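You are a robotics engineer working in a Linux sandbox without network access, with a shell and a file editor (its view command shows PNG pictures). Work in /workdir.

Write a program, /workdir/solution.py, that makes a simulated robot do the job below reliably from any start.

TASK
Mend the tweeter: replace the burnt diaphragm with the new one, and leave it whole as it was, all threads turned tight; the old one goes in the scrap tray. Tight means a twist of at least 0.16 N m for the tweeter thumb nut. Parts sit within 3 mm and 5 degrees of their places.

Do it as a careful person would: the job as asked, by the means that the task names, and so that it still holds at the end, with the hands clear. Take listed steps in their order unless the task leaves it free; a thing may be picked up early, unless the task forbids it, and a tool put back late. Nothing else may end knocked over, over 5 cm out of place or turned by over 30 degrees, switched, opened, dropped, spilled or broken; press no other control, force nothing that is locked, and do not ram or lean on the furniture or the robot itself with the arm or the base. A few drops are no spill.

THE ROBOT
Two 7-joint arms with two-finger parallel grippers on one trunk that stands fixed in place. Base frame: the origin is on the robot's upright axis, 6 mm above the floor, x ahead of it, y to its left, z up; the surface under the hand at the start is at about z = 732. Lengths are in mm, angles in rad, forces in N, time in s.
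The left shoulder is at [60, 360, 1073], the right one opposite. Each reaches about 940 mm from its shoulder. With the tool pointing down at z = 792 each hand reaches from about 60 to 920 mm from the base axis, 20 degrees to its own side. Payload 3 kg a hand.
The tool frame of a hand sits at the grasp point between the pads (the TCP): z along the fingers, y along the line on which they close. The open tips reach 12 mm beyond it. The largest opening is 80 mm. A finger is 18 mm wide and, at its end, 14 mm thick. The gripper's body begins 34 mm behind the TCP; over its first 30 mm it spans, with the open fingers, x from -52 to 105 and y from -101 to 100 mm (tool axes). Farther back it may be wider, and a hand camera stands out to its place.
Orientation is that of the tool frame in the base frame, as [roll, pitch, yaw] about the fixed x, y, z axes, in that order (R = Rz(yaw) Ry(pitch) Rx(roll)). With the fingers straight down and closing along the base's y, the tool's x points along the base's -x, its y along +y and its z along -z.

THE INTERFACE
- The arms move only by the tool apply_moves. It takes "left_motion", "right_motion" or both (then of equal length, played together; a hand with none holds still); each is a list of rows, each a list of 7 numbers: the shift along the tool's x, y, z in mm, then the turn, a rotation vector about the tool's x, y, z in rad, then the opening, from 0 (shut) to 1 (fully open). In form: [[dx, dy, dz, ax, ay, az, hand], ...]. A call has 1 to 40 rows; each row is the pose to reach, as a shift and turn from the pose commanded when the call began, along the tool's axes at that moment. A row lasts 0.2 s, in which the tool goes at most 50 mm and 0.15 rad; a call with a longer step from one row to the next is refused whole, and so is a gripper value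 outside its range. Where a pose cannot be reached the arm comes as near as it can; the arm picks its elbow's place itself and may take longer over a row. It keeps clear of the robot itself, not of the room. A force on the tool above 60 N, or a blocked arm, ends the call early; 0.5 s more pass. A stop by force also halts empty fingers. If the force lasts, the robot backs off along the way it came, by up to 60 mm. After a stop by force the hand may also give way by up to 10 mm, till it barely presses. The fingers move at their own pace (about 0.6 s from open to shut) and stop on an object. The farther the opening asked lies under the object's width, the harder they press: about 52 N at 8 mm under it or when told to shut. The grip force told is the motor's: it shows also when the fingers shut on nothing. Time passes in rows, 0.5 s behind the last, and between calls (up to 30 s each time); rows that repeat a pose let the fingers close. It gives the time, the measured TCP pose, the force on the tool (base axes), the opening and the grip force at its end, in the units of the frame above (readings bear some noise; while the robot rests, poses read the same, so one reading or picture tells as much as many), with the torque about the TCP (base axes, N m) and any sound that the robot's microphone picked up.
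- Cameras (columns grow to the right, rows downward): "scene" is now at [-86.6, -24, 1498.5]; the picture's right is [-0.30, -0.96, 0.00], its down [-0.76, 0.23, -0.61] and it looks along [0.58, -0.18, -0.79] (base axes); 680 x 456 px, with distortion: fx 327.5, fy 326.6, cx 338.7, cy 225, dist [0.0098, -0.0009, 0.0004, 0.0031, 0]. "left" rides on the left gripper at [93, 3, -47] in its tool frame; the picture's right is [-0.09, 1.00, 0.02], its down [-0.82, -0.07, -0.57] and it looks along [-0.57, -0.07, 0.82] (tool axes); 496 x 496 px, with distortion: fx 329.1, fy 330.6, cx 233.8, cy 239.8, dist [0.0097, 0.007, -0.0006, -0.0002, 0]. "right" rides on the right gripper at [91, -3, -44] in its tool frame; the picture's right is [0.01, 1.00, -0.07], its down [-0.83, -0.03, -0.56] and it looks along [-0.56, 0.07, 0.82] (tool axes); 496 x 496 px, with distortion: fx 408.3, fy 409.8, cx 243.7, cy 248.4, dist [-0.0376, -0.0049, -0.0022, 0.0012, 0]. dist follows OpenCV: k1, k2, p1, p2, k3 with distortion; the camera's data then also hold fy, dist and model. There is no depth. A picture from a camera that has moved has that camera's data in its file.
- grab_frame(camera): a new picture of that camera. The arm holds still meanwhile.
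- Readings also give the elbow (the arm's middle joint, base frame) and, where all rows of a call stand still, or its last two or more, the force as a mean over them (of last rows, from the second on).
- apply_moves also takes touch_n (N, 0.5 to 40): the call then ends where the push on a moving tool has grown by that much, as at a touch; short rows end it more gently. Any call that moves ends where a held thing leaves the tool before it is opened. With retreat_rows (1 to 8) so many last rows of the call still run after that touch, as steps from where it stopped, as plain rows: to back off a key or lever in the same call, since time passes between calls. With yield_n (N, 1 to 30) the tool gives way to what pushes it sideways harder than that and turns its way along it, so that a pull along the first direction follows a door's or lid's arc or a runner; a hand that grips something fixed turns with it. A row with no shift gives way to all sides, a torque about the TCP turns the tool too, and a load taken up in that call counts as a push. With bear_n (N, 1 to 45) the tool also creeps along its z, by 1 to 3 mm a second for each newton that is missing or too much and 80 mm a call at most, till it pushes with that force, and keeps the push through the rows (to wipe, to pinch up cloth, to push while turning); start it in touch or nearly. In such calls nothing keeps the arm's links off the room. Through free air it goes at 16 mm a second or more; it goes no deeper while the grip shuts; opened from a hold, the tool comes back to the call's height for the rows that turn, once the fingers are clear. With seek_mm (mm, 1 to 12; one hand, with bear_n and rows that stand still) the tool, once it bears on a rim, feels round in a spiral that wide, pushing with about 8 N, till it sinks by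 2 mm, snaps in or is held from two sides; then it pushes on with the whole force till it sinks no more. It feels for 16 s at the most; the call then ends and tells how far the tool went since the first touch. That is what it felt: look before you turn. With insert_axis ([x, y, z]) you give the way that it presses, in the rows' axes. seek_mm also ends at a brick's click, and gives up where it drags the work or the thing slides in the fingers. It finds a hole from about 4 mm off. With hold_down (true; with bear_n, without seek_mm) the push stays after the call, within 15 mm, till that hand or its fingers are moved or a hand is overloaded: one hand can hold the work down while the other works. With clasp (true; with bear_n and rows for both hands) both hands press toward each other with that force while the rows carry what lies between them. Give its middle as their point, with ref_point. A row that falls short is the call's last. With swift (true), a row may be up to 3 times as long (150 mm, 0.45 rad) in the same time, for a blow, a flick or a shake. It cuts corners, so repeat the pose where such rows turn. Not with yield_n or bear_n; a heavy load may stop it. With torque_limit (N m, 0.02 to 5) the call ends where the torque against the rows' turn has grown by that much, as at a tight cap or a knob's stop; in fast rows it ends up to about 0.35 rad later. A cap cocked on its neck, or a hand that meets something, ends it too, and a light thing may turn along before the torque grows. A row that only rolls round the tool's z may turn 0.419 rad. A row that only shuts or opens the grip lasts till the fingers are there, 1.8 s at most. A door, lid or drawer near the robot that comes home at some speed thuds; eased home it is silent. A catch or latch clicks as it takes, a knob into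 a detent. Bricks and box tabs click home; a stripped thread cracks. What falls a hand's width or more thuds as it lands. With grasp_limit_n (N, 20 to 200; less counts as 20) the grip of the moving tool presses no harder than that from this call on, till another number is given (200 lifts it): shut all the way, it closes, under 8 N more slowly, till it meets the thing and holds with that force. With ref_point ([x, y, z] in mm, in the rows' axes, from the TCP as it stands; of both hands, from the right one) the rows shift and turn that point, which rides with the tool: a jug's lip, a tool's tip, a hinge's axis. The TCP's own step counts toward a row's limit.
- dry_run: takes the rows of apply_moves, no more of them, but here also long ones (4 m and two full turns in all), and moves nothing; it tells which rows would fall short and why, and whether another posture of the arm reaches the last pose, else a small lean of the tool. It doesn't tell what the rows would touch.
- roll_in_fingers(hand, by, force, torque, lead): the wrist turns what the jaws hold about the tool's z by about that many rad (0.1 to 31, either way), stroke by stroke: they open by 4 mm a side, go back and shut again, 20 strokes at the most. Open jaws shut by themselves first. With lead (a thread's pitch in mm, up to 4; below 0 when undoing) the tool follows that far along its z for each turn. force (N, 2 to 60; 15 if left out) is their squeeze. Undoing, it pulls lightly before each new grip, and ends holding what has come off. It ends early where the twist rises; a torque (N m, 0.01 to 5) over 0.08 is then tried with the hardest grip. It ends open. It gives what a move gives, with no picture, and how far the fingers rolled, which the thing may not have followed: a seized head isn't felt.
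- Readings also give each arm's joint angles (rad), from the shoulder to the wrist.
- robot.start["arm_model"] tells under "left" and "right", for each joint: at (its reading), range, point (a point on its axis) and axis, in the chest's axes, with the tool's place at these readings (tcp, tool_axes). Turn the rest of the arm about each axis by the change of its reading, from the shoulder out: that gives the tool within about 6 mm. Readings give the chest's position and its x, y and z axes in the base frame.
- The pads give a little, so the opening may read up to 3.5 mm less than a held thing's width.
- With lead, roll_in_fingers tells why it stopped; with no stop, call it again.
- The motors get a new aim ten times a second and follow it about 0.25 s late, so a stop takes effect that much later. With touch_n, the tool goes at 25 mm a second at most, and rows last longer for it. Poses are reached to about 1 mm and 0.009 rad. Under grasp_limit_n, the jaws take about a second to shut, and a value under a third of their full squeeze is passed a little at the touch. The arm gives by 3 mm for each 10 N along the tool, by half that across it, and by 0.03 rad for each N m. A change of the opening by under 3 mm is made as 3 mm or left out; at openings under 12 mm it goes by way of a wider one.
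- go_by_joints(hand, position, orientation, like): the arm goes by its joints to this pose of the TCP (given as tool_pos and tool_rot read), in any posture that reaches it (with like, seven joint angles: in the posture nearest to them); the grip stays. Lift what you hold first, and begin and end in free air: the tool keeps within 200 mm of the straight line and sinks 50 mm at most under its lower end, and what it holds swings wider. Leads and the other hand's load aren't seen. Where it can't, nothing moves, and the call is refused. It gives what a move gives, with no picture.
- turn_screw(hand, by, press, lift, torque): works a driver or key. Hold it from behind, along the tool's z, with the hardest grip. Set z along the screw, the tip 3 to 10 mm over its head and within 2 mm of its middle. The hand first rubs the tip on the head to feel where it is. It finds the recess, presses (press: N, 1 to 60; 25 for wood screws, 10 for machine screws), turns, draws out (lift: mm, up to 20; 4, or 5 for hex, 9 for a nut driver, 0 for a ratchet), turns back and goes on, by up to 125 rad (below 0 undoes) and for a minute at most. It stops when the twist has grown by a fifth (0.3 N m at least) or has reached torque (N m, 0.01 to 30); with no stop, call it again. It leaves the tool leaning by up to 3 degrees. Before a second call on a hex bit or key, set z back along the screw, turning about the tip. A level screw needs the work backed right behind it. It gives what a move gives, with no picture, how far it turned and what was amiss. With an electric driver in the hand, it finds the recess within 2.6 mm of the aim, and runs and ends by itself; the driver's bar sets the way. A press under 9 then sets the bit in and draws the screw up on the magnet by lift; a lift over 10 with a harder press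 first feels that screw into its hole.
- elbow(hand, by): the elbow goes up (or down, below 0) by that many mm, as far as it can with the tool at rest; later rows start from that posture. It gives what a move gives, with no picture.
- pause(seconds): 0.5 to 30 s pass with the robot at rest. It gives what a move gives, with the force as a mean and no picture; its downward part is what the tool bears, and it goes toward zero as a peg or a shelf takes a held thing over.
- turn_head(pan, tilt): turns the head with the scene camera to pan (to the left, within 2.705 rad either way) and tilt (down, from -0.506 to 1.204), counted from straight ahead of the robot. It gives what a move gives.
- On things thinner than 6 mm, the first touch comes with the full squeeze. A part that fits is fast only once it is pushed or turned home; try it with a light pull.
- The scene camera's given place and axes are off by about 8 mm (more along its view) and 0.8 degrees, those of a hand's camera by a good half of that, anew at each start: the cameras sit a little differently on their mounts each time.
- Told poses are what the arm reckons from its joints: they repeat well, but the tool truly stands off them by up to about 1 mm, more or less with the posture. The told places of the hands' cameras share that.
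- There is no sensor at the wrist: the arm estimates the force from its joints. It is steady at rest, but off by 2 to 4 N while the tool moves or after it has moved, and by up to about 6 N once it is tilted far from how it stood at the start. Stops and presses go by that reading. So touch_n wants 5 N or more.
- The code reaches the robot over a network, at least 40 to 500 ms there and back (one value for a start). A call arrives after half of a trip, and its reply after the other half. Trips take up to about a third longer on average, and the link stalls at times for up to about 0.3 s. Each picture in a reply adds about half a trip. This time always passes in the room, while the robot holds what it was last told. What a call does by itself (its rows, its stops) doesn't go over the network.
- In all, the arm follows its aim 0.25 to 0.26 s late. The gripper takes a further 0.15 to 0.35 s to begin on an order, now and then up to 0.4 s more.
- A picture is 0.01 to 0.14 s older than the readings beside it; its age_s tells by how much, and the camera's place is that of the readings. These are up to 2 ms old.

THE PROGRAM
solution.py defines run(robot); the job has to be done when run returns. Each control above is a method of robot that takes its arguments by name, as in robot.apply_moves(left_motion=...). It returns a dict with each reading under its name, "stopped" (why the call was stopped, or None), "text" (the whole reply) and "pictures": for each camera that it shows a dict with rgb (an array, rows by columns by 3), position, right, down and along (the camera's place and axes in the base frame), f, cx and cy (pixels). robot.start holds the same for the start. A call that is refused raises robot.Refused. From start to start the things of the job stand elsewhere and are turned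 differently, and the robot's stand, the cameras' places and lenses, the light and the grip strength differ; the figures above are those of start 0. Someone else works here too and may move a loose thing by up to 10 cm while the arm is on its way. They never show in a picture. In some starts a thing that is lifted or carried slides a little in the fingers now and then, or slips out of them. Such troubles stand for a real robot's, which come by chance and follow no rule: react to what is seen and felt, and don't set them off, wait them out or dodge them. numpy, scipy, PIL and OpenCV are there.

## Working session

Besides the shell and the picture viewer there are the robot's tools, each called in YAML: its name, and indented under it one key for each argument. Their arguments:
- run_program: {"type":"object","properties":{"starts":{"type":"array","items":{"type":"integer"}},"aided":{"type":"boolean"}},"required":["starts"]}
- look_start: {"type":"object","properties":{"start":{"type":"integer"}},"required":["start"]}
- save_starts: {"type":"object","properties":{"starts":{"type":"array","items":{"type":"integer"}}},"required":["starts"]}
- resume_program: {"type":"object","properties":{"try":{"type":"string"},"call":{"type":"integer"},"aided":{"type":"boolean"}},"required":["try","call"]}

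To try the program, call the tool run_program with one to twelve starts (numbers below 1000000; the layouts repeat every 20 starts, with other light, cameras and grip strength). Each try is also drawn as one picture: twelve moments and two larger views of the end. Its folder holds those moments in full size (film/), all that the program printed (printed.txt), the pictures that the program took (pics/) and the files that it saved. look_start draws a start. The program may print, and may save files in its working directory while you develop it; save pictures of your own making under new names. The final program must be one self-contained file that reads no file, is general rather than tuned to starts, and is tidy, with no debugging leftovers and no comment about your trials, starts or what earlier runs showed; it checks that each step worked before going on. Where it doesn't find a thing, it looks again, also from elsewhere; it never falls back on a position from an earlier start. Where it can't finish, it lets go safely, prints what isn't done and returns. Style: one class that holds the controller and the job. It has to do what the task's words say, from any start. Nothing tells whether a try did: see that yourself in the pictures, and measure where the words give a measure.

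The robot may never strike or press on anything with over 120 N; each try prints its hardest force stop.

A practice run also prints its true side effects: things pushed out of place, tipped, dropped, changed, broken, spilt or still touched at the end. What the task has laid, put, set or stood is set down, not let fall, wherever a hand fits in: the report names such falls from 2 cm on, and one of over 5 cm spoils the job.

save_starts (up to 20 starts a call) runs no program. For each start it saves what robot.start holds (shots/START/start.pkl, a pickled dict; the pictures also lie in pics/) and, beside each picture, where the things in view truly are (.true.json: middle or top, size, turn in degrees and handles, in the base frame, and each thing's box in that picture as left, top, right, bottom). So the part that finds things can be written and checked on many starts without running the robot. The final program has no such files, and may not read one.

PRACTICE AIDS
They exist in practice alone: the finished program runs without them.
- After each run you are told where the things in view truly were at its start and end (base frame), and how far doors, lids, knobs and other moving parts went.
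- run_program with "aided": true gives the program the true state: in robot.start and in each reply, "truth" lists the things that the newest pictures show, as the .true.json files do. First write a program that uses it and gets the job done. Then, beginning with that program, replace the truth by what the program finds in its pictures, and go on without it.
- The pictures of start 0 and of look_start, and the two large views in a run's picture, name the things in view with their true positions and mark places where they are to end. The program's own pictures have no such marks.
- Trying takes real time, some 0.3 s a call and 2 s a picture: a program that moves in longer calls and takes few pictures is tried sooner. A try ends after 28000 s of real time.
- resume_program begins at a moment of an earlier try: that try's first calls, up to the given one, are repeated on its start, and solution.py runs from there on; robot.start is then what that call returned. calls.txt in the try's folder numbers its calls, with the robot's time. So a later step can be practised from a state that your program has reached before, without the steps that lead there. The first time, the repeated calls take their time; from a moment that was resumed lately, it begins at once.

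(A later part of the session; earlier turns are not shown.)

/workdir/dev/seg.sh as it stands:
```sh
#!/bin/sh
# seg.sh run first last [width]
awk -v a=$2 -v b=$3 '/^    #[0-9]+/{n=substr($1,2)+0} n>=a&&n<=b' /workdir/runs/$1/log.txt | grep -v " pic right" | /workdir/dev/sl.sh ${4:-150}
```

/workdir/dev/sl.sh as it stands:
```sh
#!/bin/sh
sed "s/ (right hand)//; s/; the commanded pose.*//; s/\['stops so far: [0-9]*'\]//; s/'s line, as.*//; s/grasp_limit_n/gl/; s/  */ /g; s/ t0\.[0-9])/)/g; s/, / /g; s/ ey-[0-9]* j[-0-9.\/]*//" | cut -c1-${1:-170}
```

```bash
cd /workdir && ls && wc -l src/* && cat src/a_head.py && cat src/e_job.py
```

```text
__pycache__
dev
pics
runs
shots
solution.py
src
src_v1
src_v2
src_v3
start0
   17 src/a_head.py
   39 src/b_shapes.py
  319 src/c_vision.py
   99 src/d_map.py
  886 src/e_job.py
 1360 total
"""Mend a horn tweeter: undo its two thumb nuts, lift off the throat cover, swap the burnt
diaphragm for the new one, and put everything together again with the nuts tight.

The head camera finds the work mat.  The right hand does the work; its camera is calibrated on
the tweeter and then measures every part before it is taken, in the fingers, and once it is put.
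Lengths are in mm and angles in rad; a pose is a 4 x 4 matrix.
"""
from contextlib import suppress
from itertools import product
from types import SimpleNamespace

import cv2
import numpy as np
from numpy.linalg import inv, norm
from scipy import ndimage
from scipy.optimize import least_squares
from scipy.spatial.transform import Rotation


# ---------------------------------------------------------------------------- the hand
# The "hand" frame is the tool frame turned upright: z up when the fingers point down, y along the
# line on which they close, x away from the camera.
DOWN = np.diag([-1.0, 1.0, -1.0, 1.0])
SHOULDER = np.array([60.0, -360.0])
PALM = np.vstack([lattice(np.linspace(-45, 52, 13), np.linspace(-101, 101, 25), [34]),
                  lattice(np.linspace(-110, -45, 9), np.linspace(-25, 25, 7), [28]),
                  lattice([52], np.linspace(-101, 101, 13), np.linspace(50, 110, 5)),
                  lattice([75], np.linspace(-60, 60, 5), np.linspace(130, 280, 6))])


def fingertips(opening):
    return lattice(np.linspace(-9, 9, 5), np.linspace(-1, 1, 21) * (opening / 2 + 16), [-12])


def lowest(hand, points):
    return carried(hand, points)[:, 2].min()


def azimuth(at):
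    x, y = at[:2, 3] - SHOULDER
    return np.arctan2(y, x)


def easy_yaw(at, yaw=None, period=2 * np.pi):
    """The yaw in the middle of the wrist's range at a place, or the nearest to it that is whole periods from yaw."""
    middle = azimuth(at) + 0.7
    return middle if yaw is None else middle + wrapped(yaw - middle, period)


def wrist_strain(hand):
    """About how far the last joint is from the middle of its range; leaning sideways turns it too."""
    lean_left = hand[:2, 2] @ [-np.sin(azimuth(hand)), np.cos(azimuth(hand))]
    return abs(wrapped(heading(hand) - easy_yaw(hand)) - 1.6 * lean_left)


def in_reach(hand):
    x, y, z = carried(inv(hand @ pose(z=210)), [*SHOULDER, 1073])
    return np.hypot(np.hypot(x, y) - 88, z) < 708 and wrist_strain(hand) < 2.6


def line(start, goal, step):
    """The hand's poses after start on the straight way to goal, at most so many mm and a row's turn apart."""
    ends = []
    for at in (start, goal):
        roll, pitch, yaw = Rotation.from_matrix(at[:3, :3]).as_euler("xyz")
        ends.append(np.array([*at[:3, 3], easy_yaw(at, yaw), pitch, roll]))
    way = ends[1] - ends[0]
    count = int(max(norm(way[:3]) / step, np.abs(way[3:]).sum() / 0.14)) + 1
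    return [pose(*numbers) for numbers in np.linspace(*ends, count + 1)[1:]]


# ---------------------------------------------------------------------------- the controller and the job
TRAVEL = 125.0      # height of the empty hand over the plate, for moving about and looking
CARRY = 70.0        # height of a carried part's foot over the plate
SKIM = 38.0         # and over the bench, on its way into the tray
STROKE = 1.6        # how far the fingers can turn a nut and stay clear of the cover's neck
UNDO, DO_UP = 1, -1
TIGHT = 0.2         # N m; the job's 0.16 and a margin for the reading's error
TOUCH = 8           # N
STIFFNESS = 2.0     # N for each mm that the arm is sent down on something


class Setback(Exception):
    """A step did not go as it should and has to be taken up again."""


class TweeterRepair:
    """Moves the right hand, keeps track of where the parts are, and does the job step by step."""

    def __init__(self, robot):
        self.robot = robot
        self.opening = 80.0                     # asked of the fingers
        self.press = 0.5                        # push on a firmly gripped nut, as a share of the squeeze
        self.lens = np.zeros(7)                 # errors of the hand camera
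        self.scale, self.bench = 1.1, 735.0     # first guesses, till they are measured
        self.mat = None                         # the cells of the work mat
        self.magnet = self.home = None          # pose of the magnet's plate: now, and as it was found
        self.seen = None                        # the latest measurement of the tweeter
        self.fitted = {}                        # parts on the magnet, with their poses on it
        self.loose = {}                         # other things, with their poses
        self.lost = {}                          # parts that fell or were moved, with their last places
        self.misses = []                        # grasps that did not work
        self.held = None                        # the part in the fingers
        self.note(robot.start)

    # ------------------------------------------------------------------------ moving
    def note(self, reply):
        """Take over the readings of a reply, and notice when the held part is gone."""
        self.hand = pose(*reply["right_tool_pos"], *reply["right_tool_rot"][::-1]) @ DOWN
        self.gap, self.joints = reply["right_finger_gap"], reply["right_joint angles"]
        self.push, self.twist = reply["right_contact_force"][2], reply["right_moment"][2]
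        self.squeeze = reply["right_gripper_force"]
        if self.held and (self.gap < self.held.gap - 5 or "left the tool" in (reply["stopped"] or "")):
            name, self.held = self.held.name, None
            self.lost[name] = self.hand[:2, 3]
            raise Setback(f"the {name} slipped from the fingers")

    def play(self, poses, openings=None, **options):
        """One call through poses that count from the hand's present one.  Tells whether a touch ended it."""
        openings = openings or [self.opening] * len(poses)
        tools = [DOWN @ at @ DOWN for at in poses]
        rows = [[*at[:3, 3], *Rotation.from_matrix(at[:3, :3]).as_rotvec(), min(opening / 80, 1)]
                for at, opening in zip(tools, openings)]
        reply = self.robot.apply_moves(right_motion=np.array(rows).tolist(), **options)
        self.opening = openings[-1]
        self.note(reply)
        if reply["stopped"] and not {"touch_n", "seek_mm"} & set(options):
            raise Setback(f"the arm was {reply['stopped']}")
        return bool(reply["stopped"])

    def move(self, goal, step=30.0, via=(), **options):
        """Take the hand to a pose in straight lines, by so many mm a row.  Tells whether a touch stopped it."""
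        path = [self.hand]
        for at in (*via, goal):
            path += line(path[-1], at, step)
        rows = 5 if step > 10 else 40
        for first in range(0, len(path) - 1, rows):
            start, *rest = path[first:first + rows + 1]
            if step > 10:
                self.tuck_elbow(start, rest[-1])
            if self.play([inv(start) @ at for at in rest], **options):
                return True
        return False

    def tuck_elbow(self, at, toward):
        """Left to itself the elbow wanders outward, where a wall may be: in free air, bring it back in."""
        first, second, _, fourth, _, sixth, seventh = self.joints
        stretch = norm(toward[:2, 3] - SHOULDER) - 0.55 * (toward[2, 3] - 900)
        wanted = max(azimuth(toward), 0) * ramp(stretch, 400, 550)
        if abs(first - wanted) > 0.3 and at[2, 3] > max(self.aloft(at)[2, 3] - 8, self.bench + 100) and tilt(at) < 0.3:
            with suppress(self.robot.Refused):
                self.note(self.robot.go_by_joints(
                    hand="right", position=at[:3, 3].tolist(),
                    orientation=Rotation.from_matrix((at @ DOWN)[:3, :3]).as_euler("xyz").tolist(),
                    like=[float(angle) for angle in (wanted, second, azimuth(at) - wanted, fourth, 0, sixth, seventh)]))

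    def grip(self, opening, **options):
        self.play([pose()] * 2, [opening] * 2, **options)

    def aloft(self, at):
        """The upright pose at the height for moving about, over this one.

        The old diaphragm is kept just clear of what stands there, so that it cannot fall far into the tray.
        """
        if not self.held:
            return pose(*at[:2, 3], self.bench + PLATE * self.scale + TRAVEL, heading(at))
        name = self.held.name
        down = pose(*at[:2, 3], self.bench + self.grasp_height(name), heading(at))
        if name != "old diaphragm":
            return pose(z=PLATE * self.scale + CARRY) @ down
        points = carried(down, np.vstack([PALM, fingertips(self.gap), *bodies(name, self.held.pose, self.scale)]))
        return pose(z=max(SKIM, 12 - headroom(points - [0, 0, self.bench], self.heights(name), 13))) @ down

    def rise(self, more=0.0):
        climb = self.aloft(self.hand)[2, 3] + more - self.hand[2, 3]
        if climb > 5:
            self.move(pose(z=climb) @ self.hand, 20)

    def travel(self, over):
        """Take the hand over a pose, nowhere lower than the height for moving about."""
        self.rise()
        *via, goal = line(self.hand, self.aloft(over), 29)
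        self.move(goal, via=[pose(z=max(self.aloft(at)[2, 3] - at[2, 3], 0)) @ at for at in via])

    def sink(self, goal, short):
        """Take on the goal's lean up in the air, then go down till so many mm over it."""
        over = self.aloft(goal)[2, 3] - goal[2, 3]
        self.move(pose(z=over) @ goal)
        self.move(pose(z=min(short, over)) @ goal, 20)

    def feel_down(self, goal, beyond):
        """Lower the hand slowly till something is touched; gives how far over the goal it then is."""
        self.move(pose(z=-beyond) @ goal, 0.7, touch_n=TOUCH)
        return self.hand[2, 3] - goal[2, 3]

    def let_go(self):
        self.held = None
        if self.opening == 0:
            self.grip(self.gap + 9)

    # ------------------------------------------------------------------------ room on the bench
    def things(self, without=None):
        return [(name, at) for name, at in [*placed(self.fitted, self.magnet), *self.loose.items()] if name != without]

    def heights(self, without):
        """A map of how high things stand over the bench.  Behind and beside the mat a slope is assumed."""
        columns = self.mat.any(axis=0)
        behind_front = np.maximum.accumulate(self.mat | ~columns, axis=0)
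        heights = 1.7 * CELL * ndimage.distance_transform_edt(~self.mat) * behind_front
        open_side = ~np.maximum.accumulate(columns[::-1])[::-1]
        heights[:, open_side] = np.minimum(heights[:, open_side] / 3, 60)
        for name, at in self.things(without):
            if name == "tray":
                out = square_out(at) - TRAY_HALF
                heights = np.where(out < 0, np.where(out < -12, TRAY_FLOOR, TRAY_RIM), heights)
                continue
            for corners in bodies(name, at, self.scale):
                middle = corners.mean(axis=0)
                covered = away_from(middle) < norm((corners - middle)[:, :2], axis=1).max() + 1
                heights = np.maximum(heights, covered * (corners[:, 2].max() - self.bench))
        return heights

    def roomiest(self, hands, costs, opening, name):
        """Of these poses of the hand at a part, the one that keeps best clear of other things, at a low cost."""
        hull, heights = np.vstack([PALM, fingertips(opening)]), self.heights(name)
        points = np.array([carried(hand, hull) for hand in hands]) - [0, 0, self.bench]
        merits = sum(weight * headroom(points, heights, span) for span, weight in ((1, 1.0), (5, 0.15), (9, 0.05)))
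        return hands[np.argmax(merits - costs)]

    def parking_merits(self, name):
        """A map of how good a place is for a part: with bare mat all round, and handy."""
        room = CELL * ndimage.distance_transform_edt(self.mat & (self.heights(name) == 0))
        from_front = CELL * np.cumsum(self.mat, axis=0)
        handy = (-0.15 * np.abs(away_from(self.magnet[:3, 3]) - 190) + 0.1 * np.minimum(from_front, 200)
                 - 0.5 * np.maximum(np.abs(away_from(SHOULDER) - 540) - 190, 0)
                 - 0.5 * np.maximum(SHOULDER[1] + 90 - CELLS[..., 1], 0))
        if name == "cover":
            return np.minimum(room, 100) + handy - 500 * (room < 65)
        if "cover" in self.fitted:
            room = np.minimum(room, away_from(best_cell(np.minimum(room, 100) + handy)) - 55)
        return np.minimum(room, 70) + handy - 500 * (room < 45)

    def parking_pose(self):
        """The hand's pose that puts the held part on a free place, as upright as the bench lets the hand lean."""
        name, leans = self.held.name, []
        for pitch in np.arange(-0.7, 1.21, 0.02):
            hand = pose(pitch=pitch)
            corners = np.vstack(bodies(name, hand @ self.held.pose, self.scale))
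            foot = corners[:, 2].min()
            drop = max(foot + 2 - lowest(hand, np.vstack([PALM, fingertips(0)])), 0)
            if drop < 7:
                leans.append((tilt(hand @ self.held.pose) + 0.01 * drop,
                              pose(-corners[:, 0].mean(), 0, self.bench + drop - foot) @ hand))
        hand = min(leans, key=lambda lean: lean[0])[1]
        leaning = (1.2, 0.8, 0.4) if hand[0, 2] > 0 else (-1.1, -0.8)
        turns = (0, -0.8, 0.8, 1.6) if tilt(self.held.pose) < 0.4 else leaning
        merits, places = self.parking_merits(name)[::4, ::4].ravel(), CELLS[::4, ::4].reshape(-1, 2)
        choices = list(product(np.argsort(-merits)[:150], enumerate(turns)))
        return self.roomiest(
            [pose(*places[index], 0, easy_yaw(pose(*places[index])) + turn) @ hand for index, (_, turn) in choices],
            [0.2 * rank - 0.1 * merits[index] for index, (rank, _) in choices], self.width(name) + 14, name)

    # ------------------------------------------------------------------------ seeing
    def snap(self, zoom=1.0):
        """A view of the hand camera as it is told, without the fingers."""
        view = make_view(self.robot.grab_frame(camera="right")["pictures"]["right"], zoom)
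        view.clear = masked(corrected(view, self.lens), finger_bodies(self.hand, self.gap)).clear
        return view

    def look(self, zoom=1.0):
        """A calibrated view past the fingers and past what they hold, which is measured on the way."""
        view = corrected(self.snap(zoom), self.lens)
        if not self.held:
            return view
        self.see_held(view)
        return masked(view, bodies(self.held.name, self.hand @ self.held.pose, 1.03 * self.scale))

    def sweep(self, sideways):
        """Take the hand across the mat, high up, looking ahead or sideways; yields at each place from which to look."""
        cells = CELLS[self.mat]
        x, y = min(np.percentile(cells[:, 0], 55 if sideways else 30), 660), cells[:, 1].mean()
< truncated lines 300-618 >
... "cover"), 0.02])
        self.held = SimpleNamespace(name=name, gap=self.gap, scale=self.scale + numbers[4],
                                    pose=pose(*numbers[:4]) @ within)
        self.loose.pop(name, None)
        self.fitted.pop(name, None)
        self.move(pose(z=GRASPS[kind_of(name)].entry * self.scale + 3) @ self.hand, 2.5)
        self.rise()

    def take(self, name):
        """Get a part upright into the fingers.  One that has fallen over is first stood up on the mat."""
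        for _ in range(5):
            if name in NUTS and name in self.fitted:
                self.unscrew(name)
            elif not self.held:
                self.reach(name)
                self.close_on(name)
                self.lift(name, self.magnet @ self.seen.parts[name] if name in self.fitted else self.loose[name])
            if tilt(self.held.pose) < 0.1:
                return
            self.park()
        raise Setback(f"the {name} cannot be stood up")

    def carrying_to(self, place, yaw):
        """The hand's pose, at about this yaw, that stands the held part upright at a place."""
        return pose(*place, yaw + heading(self.held.pose)) @ inv(self.held.pose)

    def set_down(self, goal):
        """Lower the held part till it rests, let go, and see how it lies."""
        name = self.held.name
        self.sink(goal, 45)
        if self.move(pose(z=8) @ goal, 3, touch_n=TOUCH) and self.hand[2, 3] > goal[2, 3] + 14:
            raise Setback(f"something is in the way of the {name}")
        short = self.feel_down(goal, min(8, lowest(goal, PALM) - self.bench - 2))
        at = pose(z=short * (short > 3)) @ goal @ self.held.pose
        self.let_go()
        self.rise()
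        stands = tilt(at) < 0.1 and tilt(goal) < 0.3 and self.spot(name, self.look(), pose(*at[:3, 3], heading(at)))
        if not stands and not self.inspect(name, at[:2, 3]):
            raise Setback(f"the {name} did not stay where it was put")

    def park(self):
        """Set the held part down on a place of the mat that is seen to be free."""
        for _ in range(5):
            self.travel(self.parking_pose())
            view = self.look()
            goal = self.parking_pose()
            marked = from_above(view, np.maximum.reduce(list(view.paints.values())) * view.clear, self.bench + 10) > 0.7
            marked &= away_from(goal[:2, 3]) < self.width(self.held.name) / 2 + 25
            if marked.sum() > 3:
                self.mat &= ~marked
            elif apart(goal, self.hand) < 25:
                self.set_down(goal)
                return
        raise Setback(f"there is no free place for the {self.held.name}")

    def take_off(self, name):
        self.take(name)
        self.park()

    def scrap(self, name):
        """Lay a part in the tray, with the fingers along the tray's diagonal."""
        def over_tray():
            tray = self.loose["tray"]
            first = easy_yaw(tray, heading(tray) + np.pi / 4, np.pi / 2)
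            return self.roomiest([self.carrying_to(tray[:3, 3] + [0, 0, TRAY_FLOOR], first + turn)
                                  for turn in (0, -np.pi / 2, np.pi / 2)], [0, 1, 1], 0, name)

        if name in self.lost:
            self.hunt(name)
        if self.lies_in_tray(name):
            return
        if "tray" not in self.loose:
            self.hunt("tray")
        self.take(name)
        self.hover("tray", over_tray)
        self.set_down(over_tray())
        if not self.lies_in_tray(name):
            raise Setback(f"the {name} is not in the tray")

    def lies_in_tray(self, name):
        if not {name, "tray"} <= self.loose.keys():
            return False
        self.spot("tray", self.look(), self.loose["tray"])
        corners = np.vstack(bodies(name, inv(self.loose["tray"]) @ self.loose[name], self.scale))
        return np.abs(corners[:, :2]).max() < TRAY_HALF + 5 and corners[:, 2].max() < TRAY_RIM

    def put_on(self, name):
        """Set a part on its seat, or a nut on its stud, feeling for the way in where it does not drop in."""
        def seated():
            yaw = heading(self.seat_grasp(name, STROKE / 2 * (name in NUTS)))
            goal = self.carrying_to((self.magnet @ self.seat(name))[:3, 3], yaw)
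            askew = wrapped(heading(self.magnet) - heading(goal @ self.held.pose), np.pi) if name == "cover" else 0
            return self.magnet @ pose(yaw=askew) @ inv(self.magnet) @ goal

        if name in self.fitted and self.sits_well(name):
            return
        self.take(name)
        entry, rest = GRASPS[kind_of(name)].entry * self.scale, GRASPS[kind_of(name)].rest * self.scale
        self.hover("magnet", seated)
        self.sink(seated(), entry + 16)
        self.check_unmoved("magnet")
        if tilt(self.held.pose) > 0.2:
            raise Setback(f"the {name} has swung in the fingers")
        goal = seated()
        self.move(pose(z=entry + 4) @ goal, 3, touch_n=TOUCH)
        short = self.feel_down(goal, 6)
        if short > rest:
            self.play([pose()] * 3, bear_n=8, seek_mm=3.5)
            short = self.hand[2, 3] - goal[2, 3]
        if short > rest + 1.5:
            self.park()
            raise Setback(f"the {name} did not go on")
        self.let_go()
        self.fitted[name] = self.seat(name, short if name in NUTS else 0)
        if name not in NUTS and not self.sits_well(name):
            raise Setback(f"the {name} does not sit as it should")

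    def sits_well(self, name):
        self.hover(name, lambda: self.seat_grasp(name))
        return self.seen.shares[name] > 0.6 and apart(self.seen.parts[name], self.seat(name)) < 1.5

    # ------------------------------------------------------------------------ the nuts
    def watch_nut(self, nut):
        """With the nut in the fingers, measure its height on the stud; gives how far the tweeter has turned."""
        before, seen = self.magnet, self.see_tweeter(self.look(0.5), self.magnet, nut=nut)
        if not seen or abs(self.gap - self.width(nut)) > 4:
            raise Setback(f"the fingers lost the {nut}")
        if seen.shares[nut] > 0.5:
            self.fitted[nut] = self.seat(nut, seen.parts[nut][2, 3] - EAR * self.scale)
        x, y = (self.hand - seen.pose)[:2, 3] * NUTS[nut]       # where the neck hides the nut, the hand tells its place
        self.magnet = seen.pose if seen.shares[nut] > 0.8 else pose(*seen.pose[:3, 3], np.arctan2(y, x))
        return wrapped(heading(self.magnet) - heading(before))

    def strokes(self, nut, sense, count, force):
        """At a nut on its stud: open, turn back, grip and turn, up to three times; with a count of 0, only grip.

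        The hand is first centred on the nut again, or the strokes would shove the tweeter about.
        """
        self.let_go()
        self.turn_back()
        if norm(self.hand[:3, 3] - self.seat_grasp(nut)[:3, 3]) > 5 or tilt(self.hand) > 0.025:
            self.reach(nut, 8, -sense * STROKE / 2)
        start = inv(self.hand) @ self.seat_grasp(nut, -sense * STROKE / 2)
        shift, back = start[:3, 3] * [0.8, 0.8, 1], heading(start)
        poses = [pose(*shift, yaw) for yaw in np.linspace(0, back, int(abs(back) / 0.41) + 2)]
        openings = [self.opening] * len(poses)
        ahead = [poses[-1] @ pose(yaw=yaw) for yaw in np.linspace(0, sense * STROKE, 5)]
        rows = max(10 * count - 5, 1)
        poses += ((ahead + ahead[::-1]) * 3)[:rows]
        openings += (([0] * 5 + [self.opening] * 5) * 3)[:rows]
        self.play(poses, openings, grasp_limit_n=force)

    def twist_firmly(self, nut, sense, steps):
        """Turn a nut step by step with a hard grip, pressing down so that the tweeter stays.

        Ends early where the twist grows, the tweeter turns along or the fingers slide down onto the cover.
        Gives the twist, as the drop of the reading when the fingers open, and whether the tweeter turned.
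        """
        self.strokes(nut, sense, 0, 50)
        self.play([pose(z=-3), pose(z=-6)])
        depth = 6 + np.clip((self.press * self.squeeze - self.push) / STIFFNESS, 0, 8)
        self.play([pose(z=(6 - depth) * share) for share in (0.5, 1)])
        idle, level, turned = max(sense * self.twist, 0), self.hand[2, 3], 0.0
        for _ in range(steps):
            self.play([pose(yaw=sense * STROKE * row / 30) for row in range(1, 6)])
            turned += sense * self.watch_nut(nut)
            loaded, dragged, slid = self.twist, turned > 0.06, self.hand[2, 3] < level - 3
            if idle - sense * loaded > 1.25 * TIGHT or dragged or slid:
                break
        self.play([pose(z=depth * share) for share in (0.5, 1, 1)], [0, 0, self.gap + 9])
        self.press = np.clip(self.press + 0.12 * (int(dragged) - int(slid)), 0.25, 0.62)
        return SimpleNamespace(twist=0 if slid else sense * (self.twist - loaded), dragged=dragged)

    def unscrew(self, nut):
        """Undo a nut till it climbs no more and a light pull finds it free, and lift it off its stud."""
        if all(self.twist_firmly(nut, UNDO, 2).dragged for _ in range(3)):
            raise Setback(f"the {nut} is stuck")
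        for _ in range(18):
            before = self.rise_of(nut)
            self.strokes(nut, UNDO, 3, 40)
            self.watch_nut(nut)
            if 4 < self.rise_of(nut) < before + 0.45:
                below = (self.magnet @ self.fitted[nut])[2, 3] - self.hand[2, 3]
                if not self.move(pose(z=10) @ self.hand, 1.5, touch_n=TOUCH):
                    self.lift(nut, self.hand @ pose(z=below))
                    return
                self.play([pose(z=self.push / STIFFNESS)])
        raise Setback(f"the {nut} does not come off")

    def screw_on(self, nut):
        """Put a nut on its stud, run it down, and tighten it till the twist is felt in further strokes too."""
        if nut not in self.fitted:
            self.put_on(nut)
        self.strokes(nut, DO_UP, 0, 20)
        self.watch_nut(nut)
        rises = [self.rise_of(nut)]
        while rises[-1] > 1.7:
            if len(rises) > 4 and rises[-1] > rises[-4] - 0.4:
                if rises[-1] < 4:
                    break
                self.take_off(nut)
                raise Setback(f"the {nut} does not take the thread")
            self.strokes(nut, DO_UP, min(int((rises[-1] - 1.4) / 0.27), 3), 20)
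            if DO_UP * self.watch_nut(nut) > 0.08:
                break
            rises.append(self.rise_of(nut))
        for _ in range(14):
            felt = self.twist_firmly(nut, DO_UP, 6)
            if felt.twist > TIGHT or felt.dragged:
                if np.mean([self.twist_firmly(nut, DO_UP, 2).twist for _ in range(2)]) > TIGHT:
                    return
        raise Setback(f"the {nut} does not get tight")

    def turn_back(self):
        """Where the tweeter has gone far along with a nut, slide it back by its neck."""
        if apart(self.magnet, self.home) > 25 or abs(heading(inv(self.home) @ self.magnet)) > 0.25:
            self.reach("cover")
            self.close_on("cover")
            self.move(self.home @ inv(self.magnet) @ self.hand, 1.5)
            self.let_go()
            self.magnet = self.home

    # ------------------------------------------------------------------------ the job
    def clear_left_hand(self):
        start = self.robot.start
        way = np.array([400, 380, 1100]) - start["left_tool_pos"]
        way = Rotation.from_euler("xyz", start["left_tool_rot"]).inv().apply(way)
        self.robot.apply_moves(left_motion=[[*(way * share).tolist(), 0, 0, 0, 1]
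                                            for share in np.linspace(0, 1, int(norm(way) / 40) + 2)])

    def find_mat(self):
        """Find the work mat with the head camera, turning the head if it does not show."""
        for pan in (-0.3, -0.7, 0.2, -0.3):
            self.mat = bare_mat([make_view(self.robot.grab_frame(camera="scene")["pictures"]["scene"])], self.bench)
            if self.mat.sum() * CELL ** 2 > 250 ** 2:
                return
            self.robot.turn_head(pan=pan, tilt=1.0)
        raise Setback("the work mat was not found")

    def survey(self):
        """Find the things on the mat, and calibrate the hand camera."""
        for sideways in (False, True):
            views = [self.snap() for _ in self.sweep(sideways)]
            if any(self.calibrate(place) for _, place in self.likely_places(views, "tweeter")[:2]):
                break
        else:
            raise Setback("the tweeter was not found")
        views = [corrected(view, self.lens) for view in views]
        self.mat = bare_mat(views, self.bench)
        for name in ("tray", "new diaphragm"):
            self.spot_anywhere(name, views)
        for name, at in [("magnet", self.magnet), *self.loose.items()]:
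            self.mat |= away_from(at[:3, 3]) < (40 if name == "new diaphragm" else 75)
        self.mat = ndimage.binary_fill_holes(self.mat)

    def finish(self):
        """See that the tweeter stands where it stood, and is whole."""
        self.turn_back()
        if not self.sits_well("cover") or any(self.seen.shares[nut] < 0.4 or self.rise_of(nut) > 3 for nut in NUTS):
            raise Setback("the tweeter does not look whole")

    def attempt(self, step, *names):
        """Do a step; after a setback take it up again, a few times."""
        for _ in range(10):
            try:
                return step(*names)
            except Setback:
                with suppress(Setback):
                    if not self.held:
                        self.let_go()
                    self.rise()
        return step(*names)

    def withdraw(self):
        """Set down whatever is still held, and take the hand clear."""
        with suppress(Setback, self.robot.Refused):
            if self.held:
                self.park()
        with suppress(Setback, self.robot.Refused):
            if self.held:
                self.move(pose(z=self.bench + 12 - self.hand[2, 3]) @ self.hand, 2, touch_n=TOUCH)
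            self.let_go()
            self.rise(80)

    def run(self):
        steps = [("find the mat", self.find_mat), ("find the tweeter", self.survey),
                 *((f"take off the {name}", self.take_off, name) for name in (*NUTS, "cover")),
                 ("scrap the old diaphragm", self.scrap, "old diaphragm"),
                 *((f"put on the {name}", self.put_on, name) for name in ("new diaphragm", "cover")),
                 *((f"screw the {nut} tight", self.screw_on, nut) for nut in NUTS),
                 ("check the tweeter", self.finish)]
        try:
            self.clear_left_hand()
            while steps:
                self.attempt(*steps[0][1:])
                del steps[0]
            print("The tweeter is mended.")
        except (Setback, self.robot.Refused) as trouble:
            print(f"Gave up, as {trouble}. Not done: {', '.join(step[0] for step in steps)}.")
        self.withdraw()


def run(robot):
    TweeterRepair(robot).run()
```

```bash
cd /workdir/dev && ./seg.sh 026_start99 285 330 220
```

```text
 #285 t564 2 (686.2 107.4 940.0 y104.0) F [1.7 -0.2 -1.4] Mz -0.09 g 29.1 0.2 
 #286 t566 5 (647.7 -2.7 986.8 y69.1 t4.5) F [0.3 1.1 0.5] Mz -0.04 g 29.1 0.1 
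 #287 t568 0 {'J': 1} (648.2 -2.5 987.0 y69.2 t4.8) F [0.9 -0.5 -0.3] Mz -0.19 g 29.1 0.0 
 #288 t569 5 (610.0 -112.9 1033.1 y34.7 t9.2) F [2.4 0.8 -1.4] Mz -0.13 g 29.1 0.2 
 #289 t571 0 {'J': 1} (610.1 -113.2 1033.1 y34.9 t9.6) F [0.8 0.5 -0.8] Mz -0.18 g 29.1 0.0 
 #290 t572 5 (572.2 -222.7 1080.7 y-0.1 t14.1) F [0.3 0.8 -0.6] Mz -0.29 g 29.1 0.0 
 TRUE old[508 -57 745 y-122 t0]
 #292 t574 4 (572.0 -93.7 1080.1 y-0.1 t14.6) F [0.6 -0.4 1.3] Mz -0.29 g 29.1 0.0 
 #294 t577 0 {'J': 1} (571.7 -93.4 1079.6 y-0.2 t14.7) F [2.0 -0.1 0.3] Mz -0.17 g 29.1 0.0 
 #295 t578 4 (572.4 56.7 1080.6 y-0.1 t14.2) F [-1.5 0.7 -0.1] Mz -0.17 g 29.1 0.0 
 #297 t580 5 (654.9 117.6 997.1 y6.0 t5.4) F [2.6 1.0 -0.8] Mz -0.17 g 79.6 0.0 
 #298 t582 3 (676.8 133.8 972.6 y7.4 t3.1) F [1.1 1.3 0.3] Mz -0.04 g 79.6 0.1 ['right hand out of reach approached as far as the arm can: row 2 (row 2: the arm is stretched; short by 17.0 mm and 0.017 rad)']
 #300 t583 5 (677.7 133.1 971.0 y11.2 t2.8) F [0.2 0.6 0.0] Mz -0.22 g 79.6 0.1 ['right hand out of reach approached as far as the arm can: row 1 (row 1: the arm is stretched; short by 4.0 mm and 0.07 rad)']
 #301 t585 5 (690.2 126.8 961.0 y35.8 t1.5) F [0.2 0.7 -0.2] Mz -0.1 g 79.6 0.1 ['right hand out of reach approached as far as the arm can: row 4 (row 4: the arm is stretched; short by 4.0 mm and 0.07 rad)']
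 #303 t586 5 (690.2 126.8 960.0 y43.2 t1.5) F [1.4 1.5 -1.6] Mz -0.11 g 79.6 0.0 ['right hand out of reach approached as far as the arm can: row 2 (row 2: the arm is stretched; short by 6.0 mm and 0.122 rad)']
 #304 t588 5 (692.2 125.7 958.6 y50.8 t1.1) F [1.1 0.4 -0.5] Mz -0.16 g 79.6 0.1 ['right hand out of reach approached as far as the arm can: row 2 (row 2: the arm is stretched; short by 5.0 mm and 0.122 rad)']
 #305 t590 5 (703.5 115.8 953.9 y87.8) F [-0.4 0.7 -0.8] Mz -0.11 g 79.6 0.0 
 > inspect [first nut] -> True (array([720. 156.]) '(738.5 179.9 747.4 y-36.1 t78.3)')
 #307 t594 4 (703.2 116.0 953.7 y87.7) F [-0.4 0.7 -0.6] Mz -0.11 g 79.6 0.0 ['right hand out of reach approached as far as the arm can: row 1 (row 1: the arm is stretched; short by 19.0 mm and 0.105 rad)']
 > see_loose [first nut] -> (738.6 179.6 747.4 y-36.1 t78.3) 
 #309 t597 5 (707.3 140.1 920.2 y71.9 t14.3) F [0.9 1.1 -0.8] Mz -0.06 g 35.6 0.1 
 #310 t598 3 (708.4 154.0 900.2 y62.3 t23.1) F [-0.8 0.4 -2.9] Mz 0.0 g 35.6 0.1 
 #311 t600 5 (709.3 154.5 813.7 y62.1 t23.1) F [-0.3 1.2 -0.8] Mz -0.03 g 35.6 0.2 
 #312 t601 1 (709.4 154.6 802.9 y62.0 t22.1) F [-0.7 -0.5 9.3] Mz 0.06 g 35.6 0.1 
 TRUE cov[663 70 776 y-122 t0]
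 > see_loose [first nut] -> None 
!! SETBACK the first nut is no longer where it was
 #314 t603 5 (707.7 152.7 893.7 y62.1 t22.9) F [-1.1 1.3 -0.7] Mz -0.04 g 35.6 0.0 
== screw_on [first nut] real 595
== put_on [first nut] real 595
== take [first nut] real 595
== reach [first nut] real 595
== hunt [first nut] real 595
 #315 t604 1 (708.0 152.6 901.1 y62.1 t23.0) F [0.5 0.8 -2.2] Mz -0.07 g 35.6 0.0 
 #316 t606 5 (716.2 162.1 921.7 y38.3 t12.7) F [0.4 1.1 0.1] Mz -0.02 g 79.8 0.1 
 #317 t607 5 (715.5 161.2 921.5 y38.3 t12.5) F [0.3 1.2 0.5] Mz -0.08 g 79.8 0.0 ['right hand out of reach approached as far as the arm can: row 1 (row 1: the arm is stretched; short by 5.0 mm and 0.087 rad)']
 #318 t608 1 (714.6 161.2 922.3 y37.1 t12.0) F [0.6 1.0 0.2] Mz -0.15 g 79.8 0.1 ['right hand out of reach approached as far as the arm can: row 1 (row 1: the arm is stretched; short by 4.0 mm and 0.07 rad)']
 #320 t610 5 (713.7 160.4 924.4 y39.6 t11.1) F [0.6 3.4 0.4] Mz -0.12 g 79.8 0.1 ['right hand out of reach approached as far as the arm can: row 1 (row 1: the arm is stretched; short by 3.0 mm and 0.052 rad)']
 #321 t611 3 (713.4 158.4 924.8 y42.0 t10.5) F [0.9 1.2 0.5] Mz -0.14 g 79.8 0.0 ['right hand out of reach approached as far as the arm can: row 1 (row 1: the arm is stretched; short by 4.0 mm and 0.052 rad)']
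 #323 t612 5 (715.5 157.9 927.3 y52.8 t9.6) F [0.1 2.3 -1.6] Mz -0.08 g 79.8 0.0 ['right hand out of reach approached as far as the arm can: row 2 (row 2: the arm is stretched; short by 3.0 mm and 0.07 rad)']
 #324 t613 5 (715.8 156.9 927.7 y56.2 t9.5) F [1.6 1.0 0.2] Mz 0.0 g 79.8 0.0 ['right hand out of reach approached as far as the arm can: row 1 (row 1: the arm is stretched; short by 3.0 mm and 0.07 rad)']
 #325 t614 5 (716.3 154.1 929.2 y63.0 t8.7) F [1.1 1.6 0.0] Mz -0.14 g 79.8 0.1 ['right hand out of reach approached as far as the arm can: row 2 (row 2: the arm is stretched; short by 4.0 mm and 0.122 rad)']
 > inspect [first nut] -> True (array([738.6  179.64]) '(739.4 180.1 747.4 y-36.5 t77.6)')
 #327 t619 2 (715.2 153.2 928.9 y62.9 t8.3) F [0.1 2.5 0.8] Mz -0.17 g 79.8 0.1 ['right hand out of reach approached as far as the arm can: row 1 (row 1: the arm is stretched; short by 14.0 mm and 0.07 rad)']
 > see_loose [first nut] -> (738.8 179.2 747.4 y-36.5 t77.6) 
 #329 t622 3 (709.4 155.0 900.6 y62.2 t22.5) F [-0.3 -0.9 -0.3] Mz 0.04 g 35.1 0.2 
 #330 t623 5 (709.1 154.4 813.8 y62.2 t22.5) F [1.1 0.3 -1.8] Mz 0.03 g 35.1 0.0 
```

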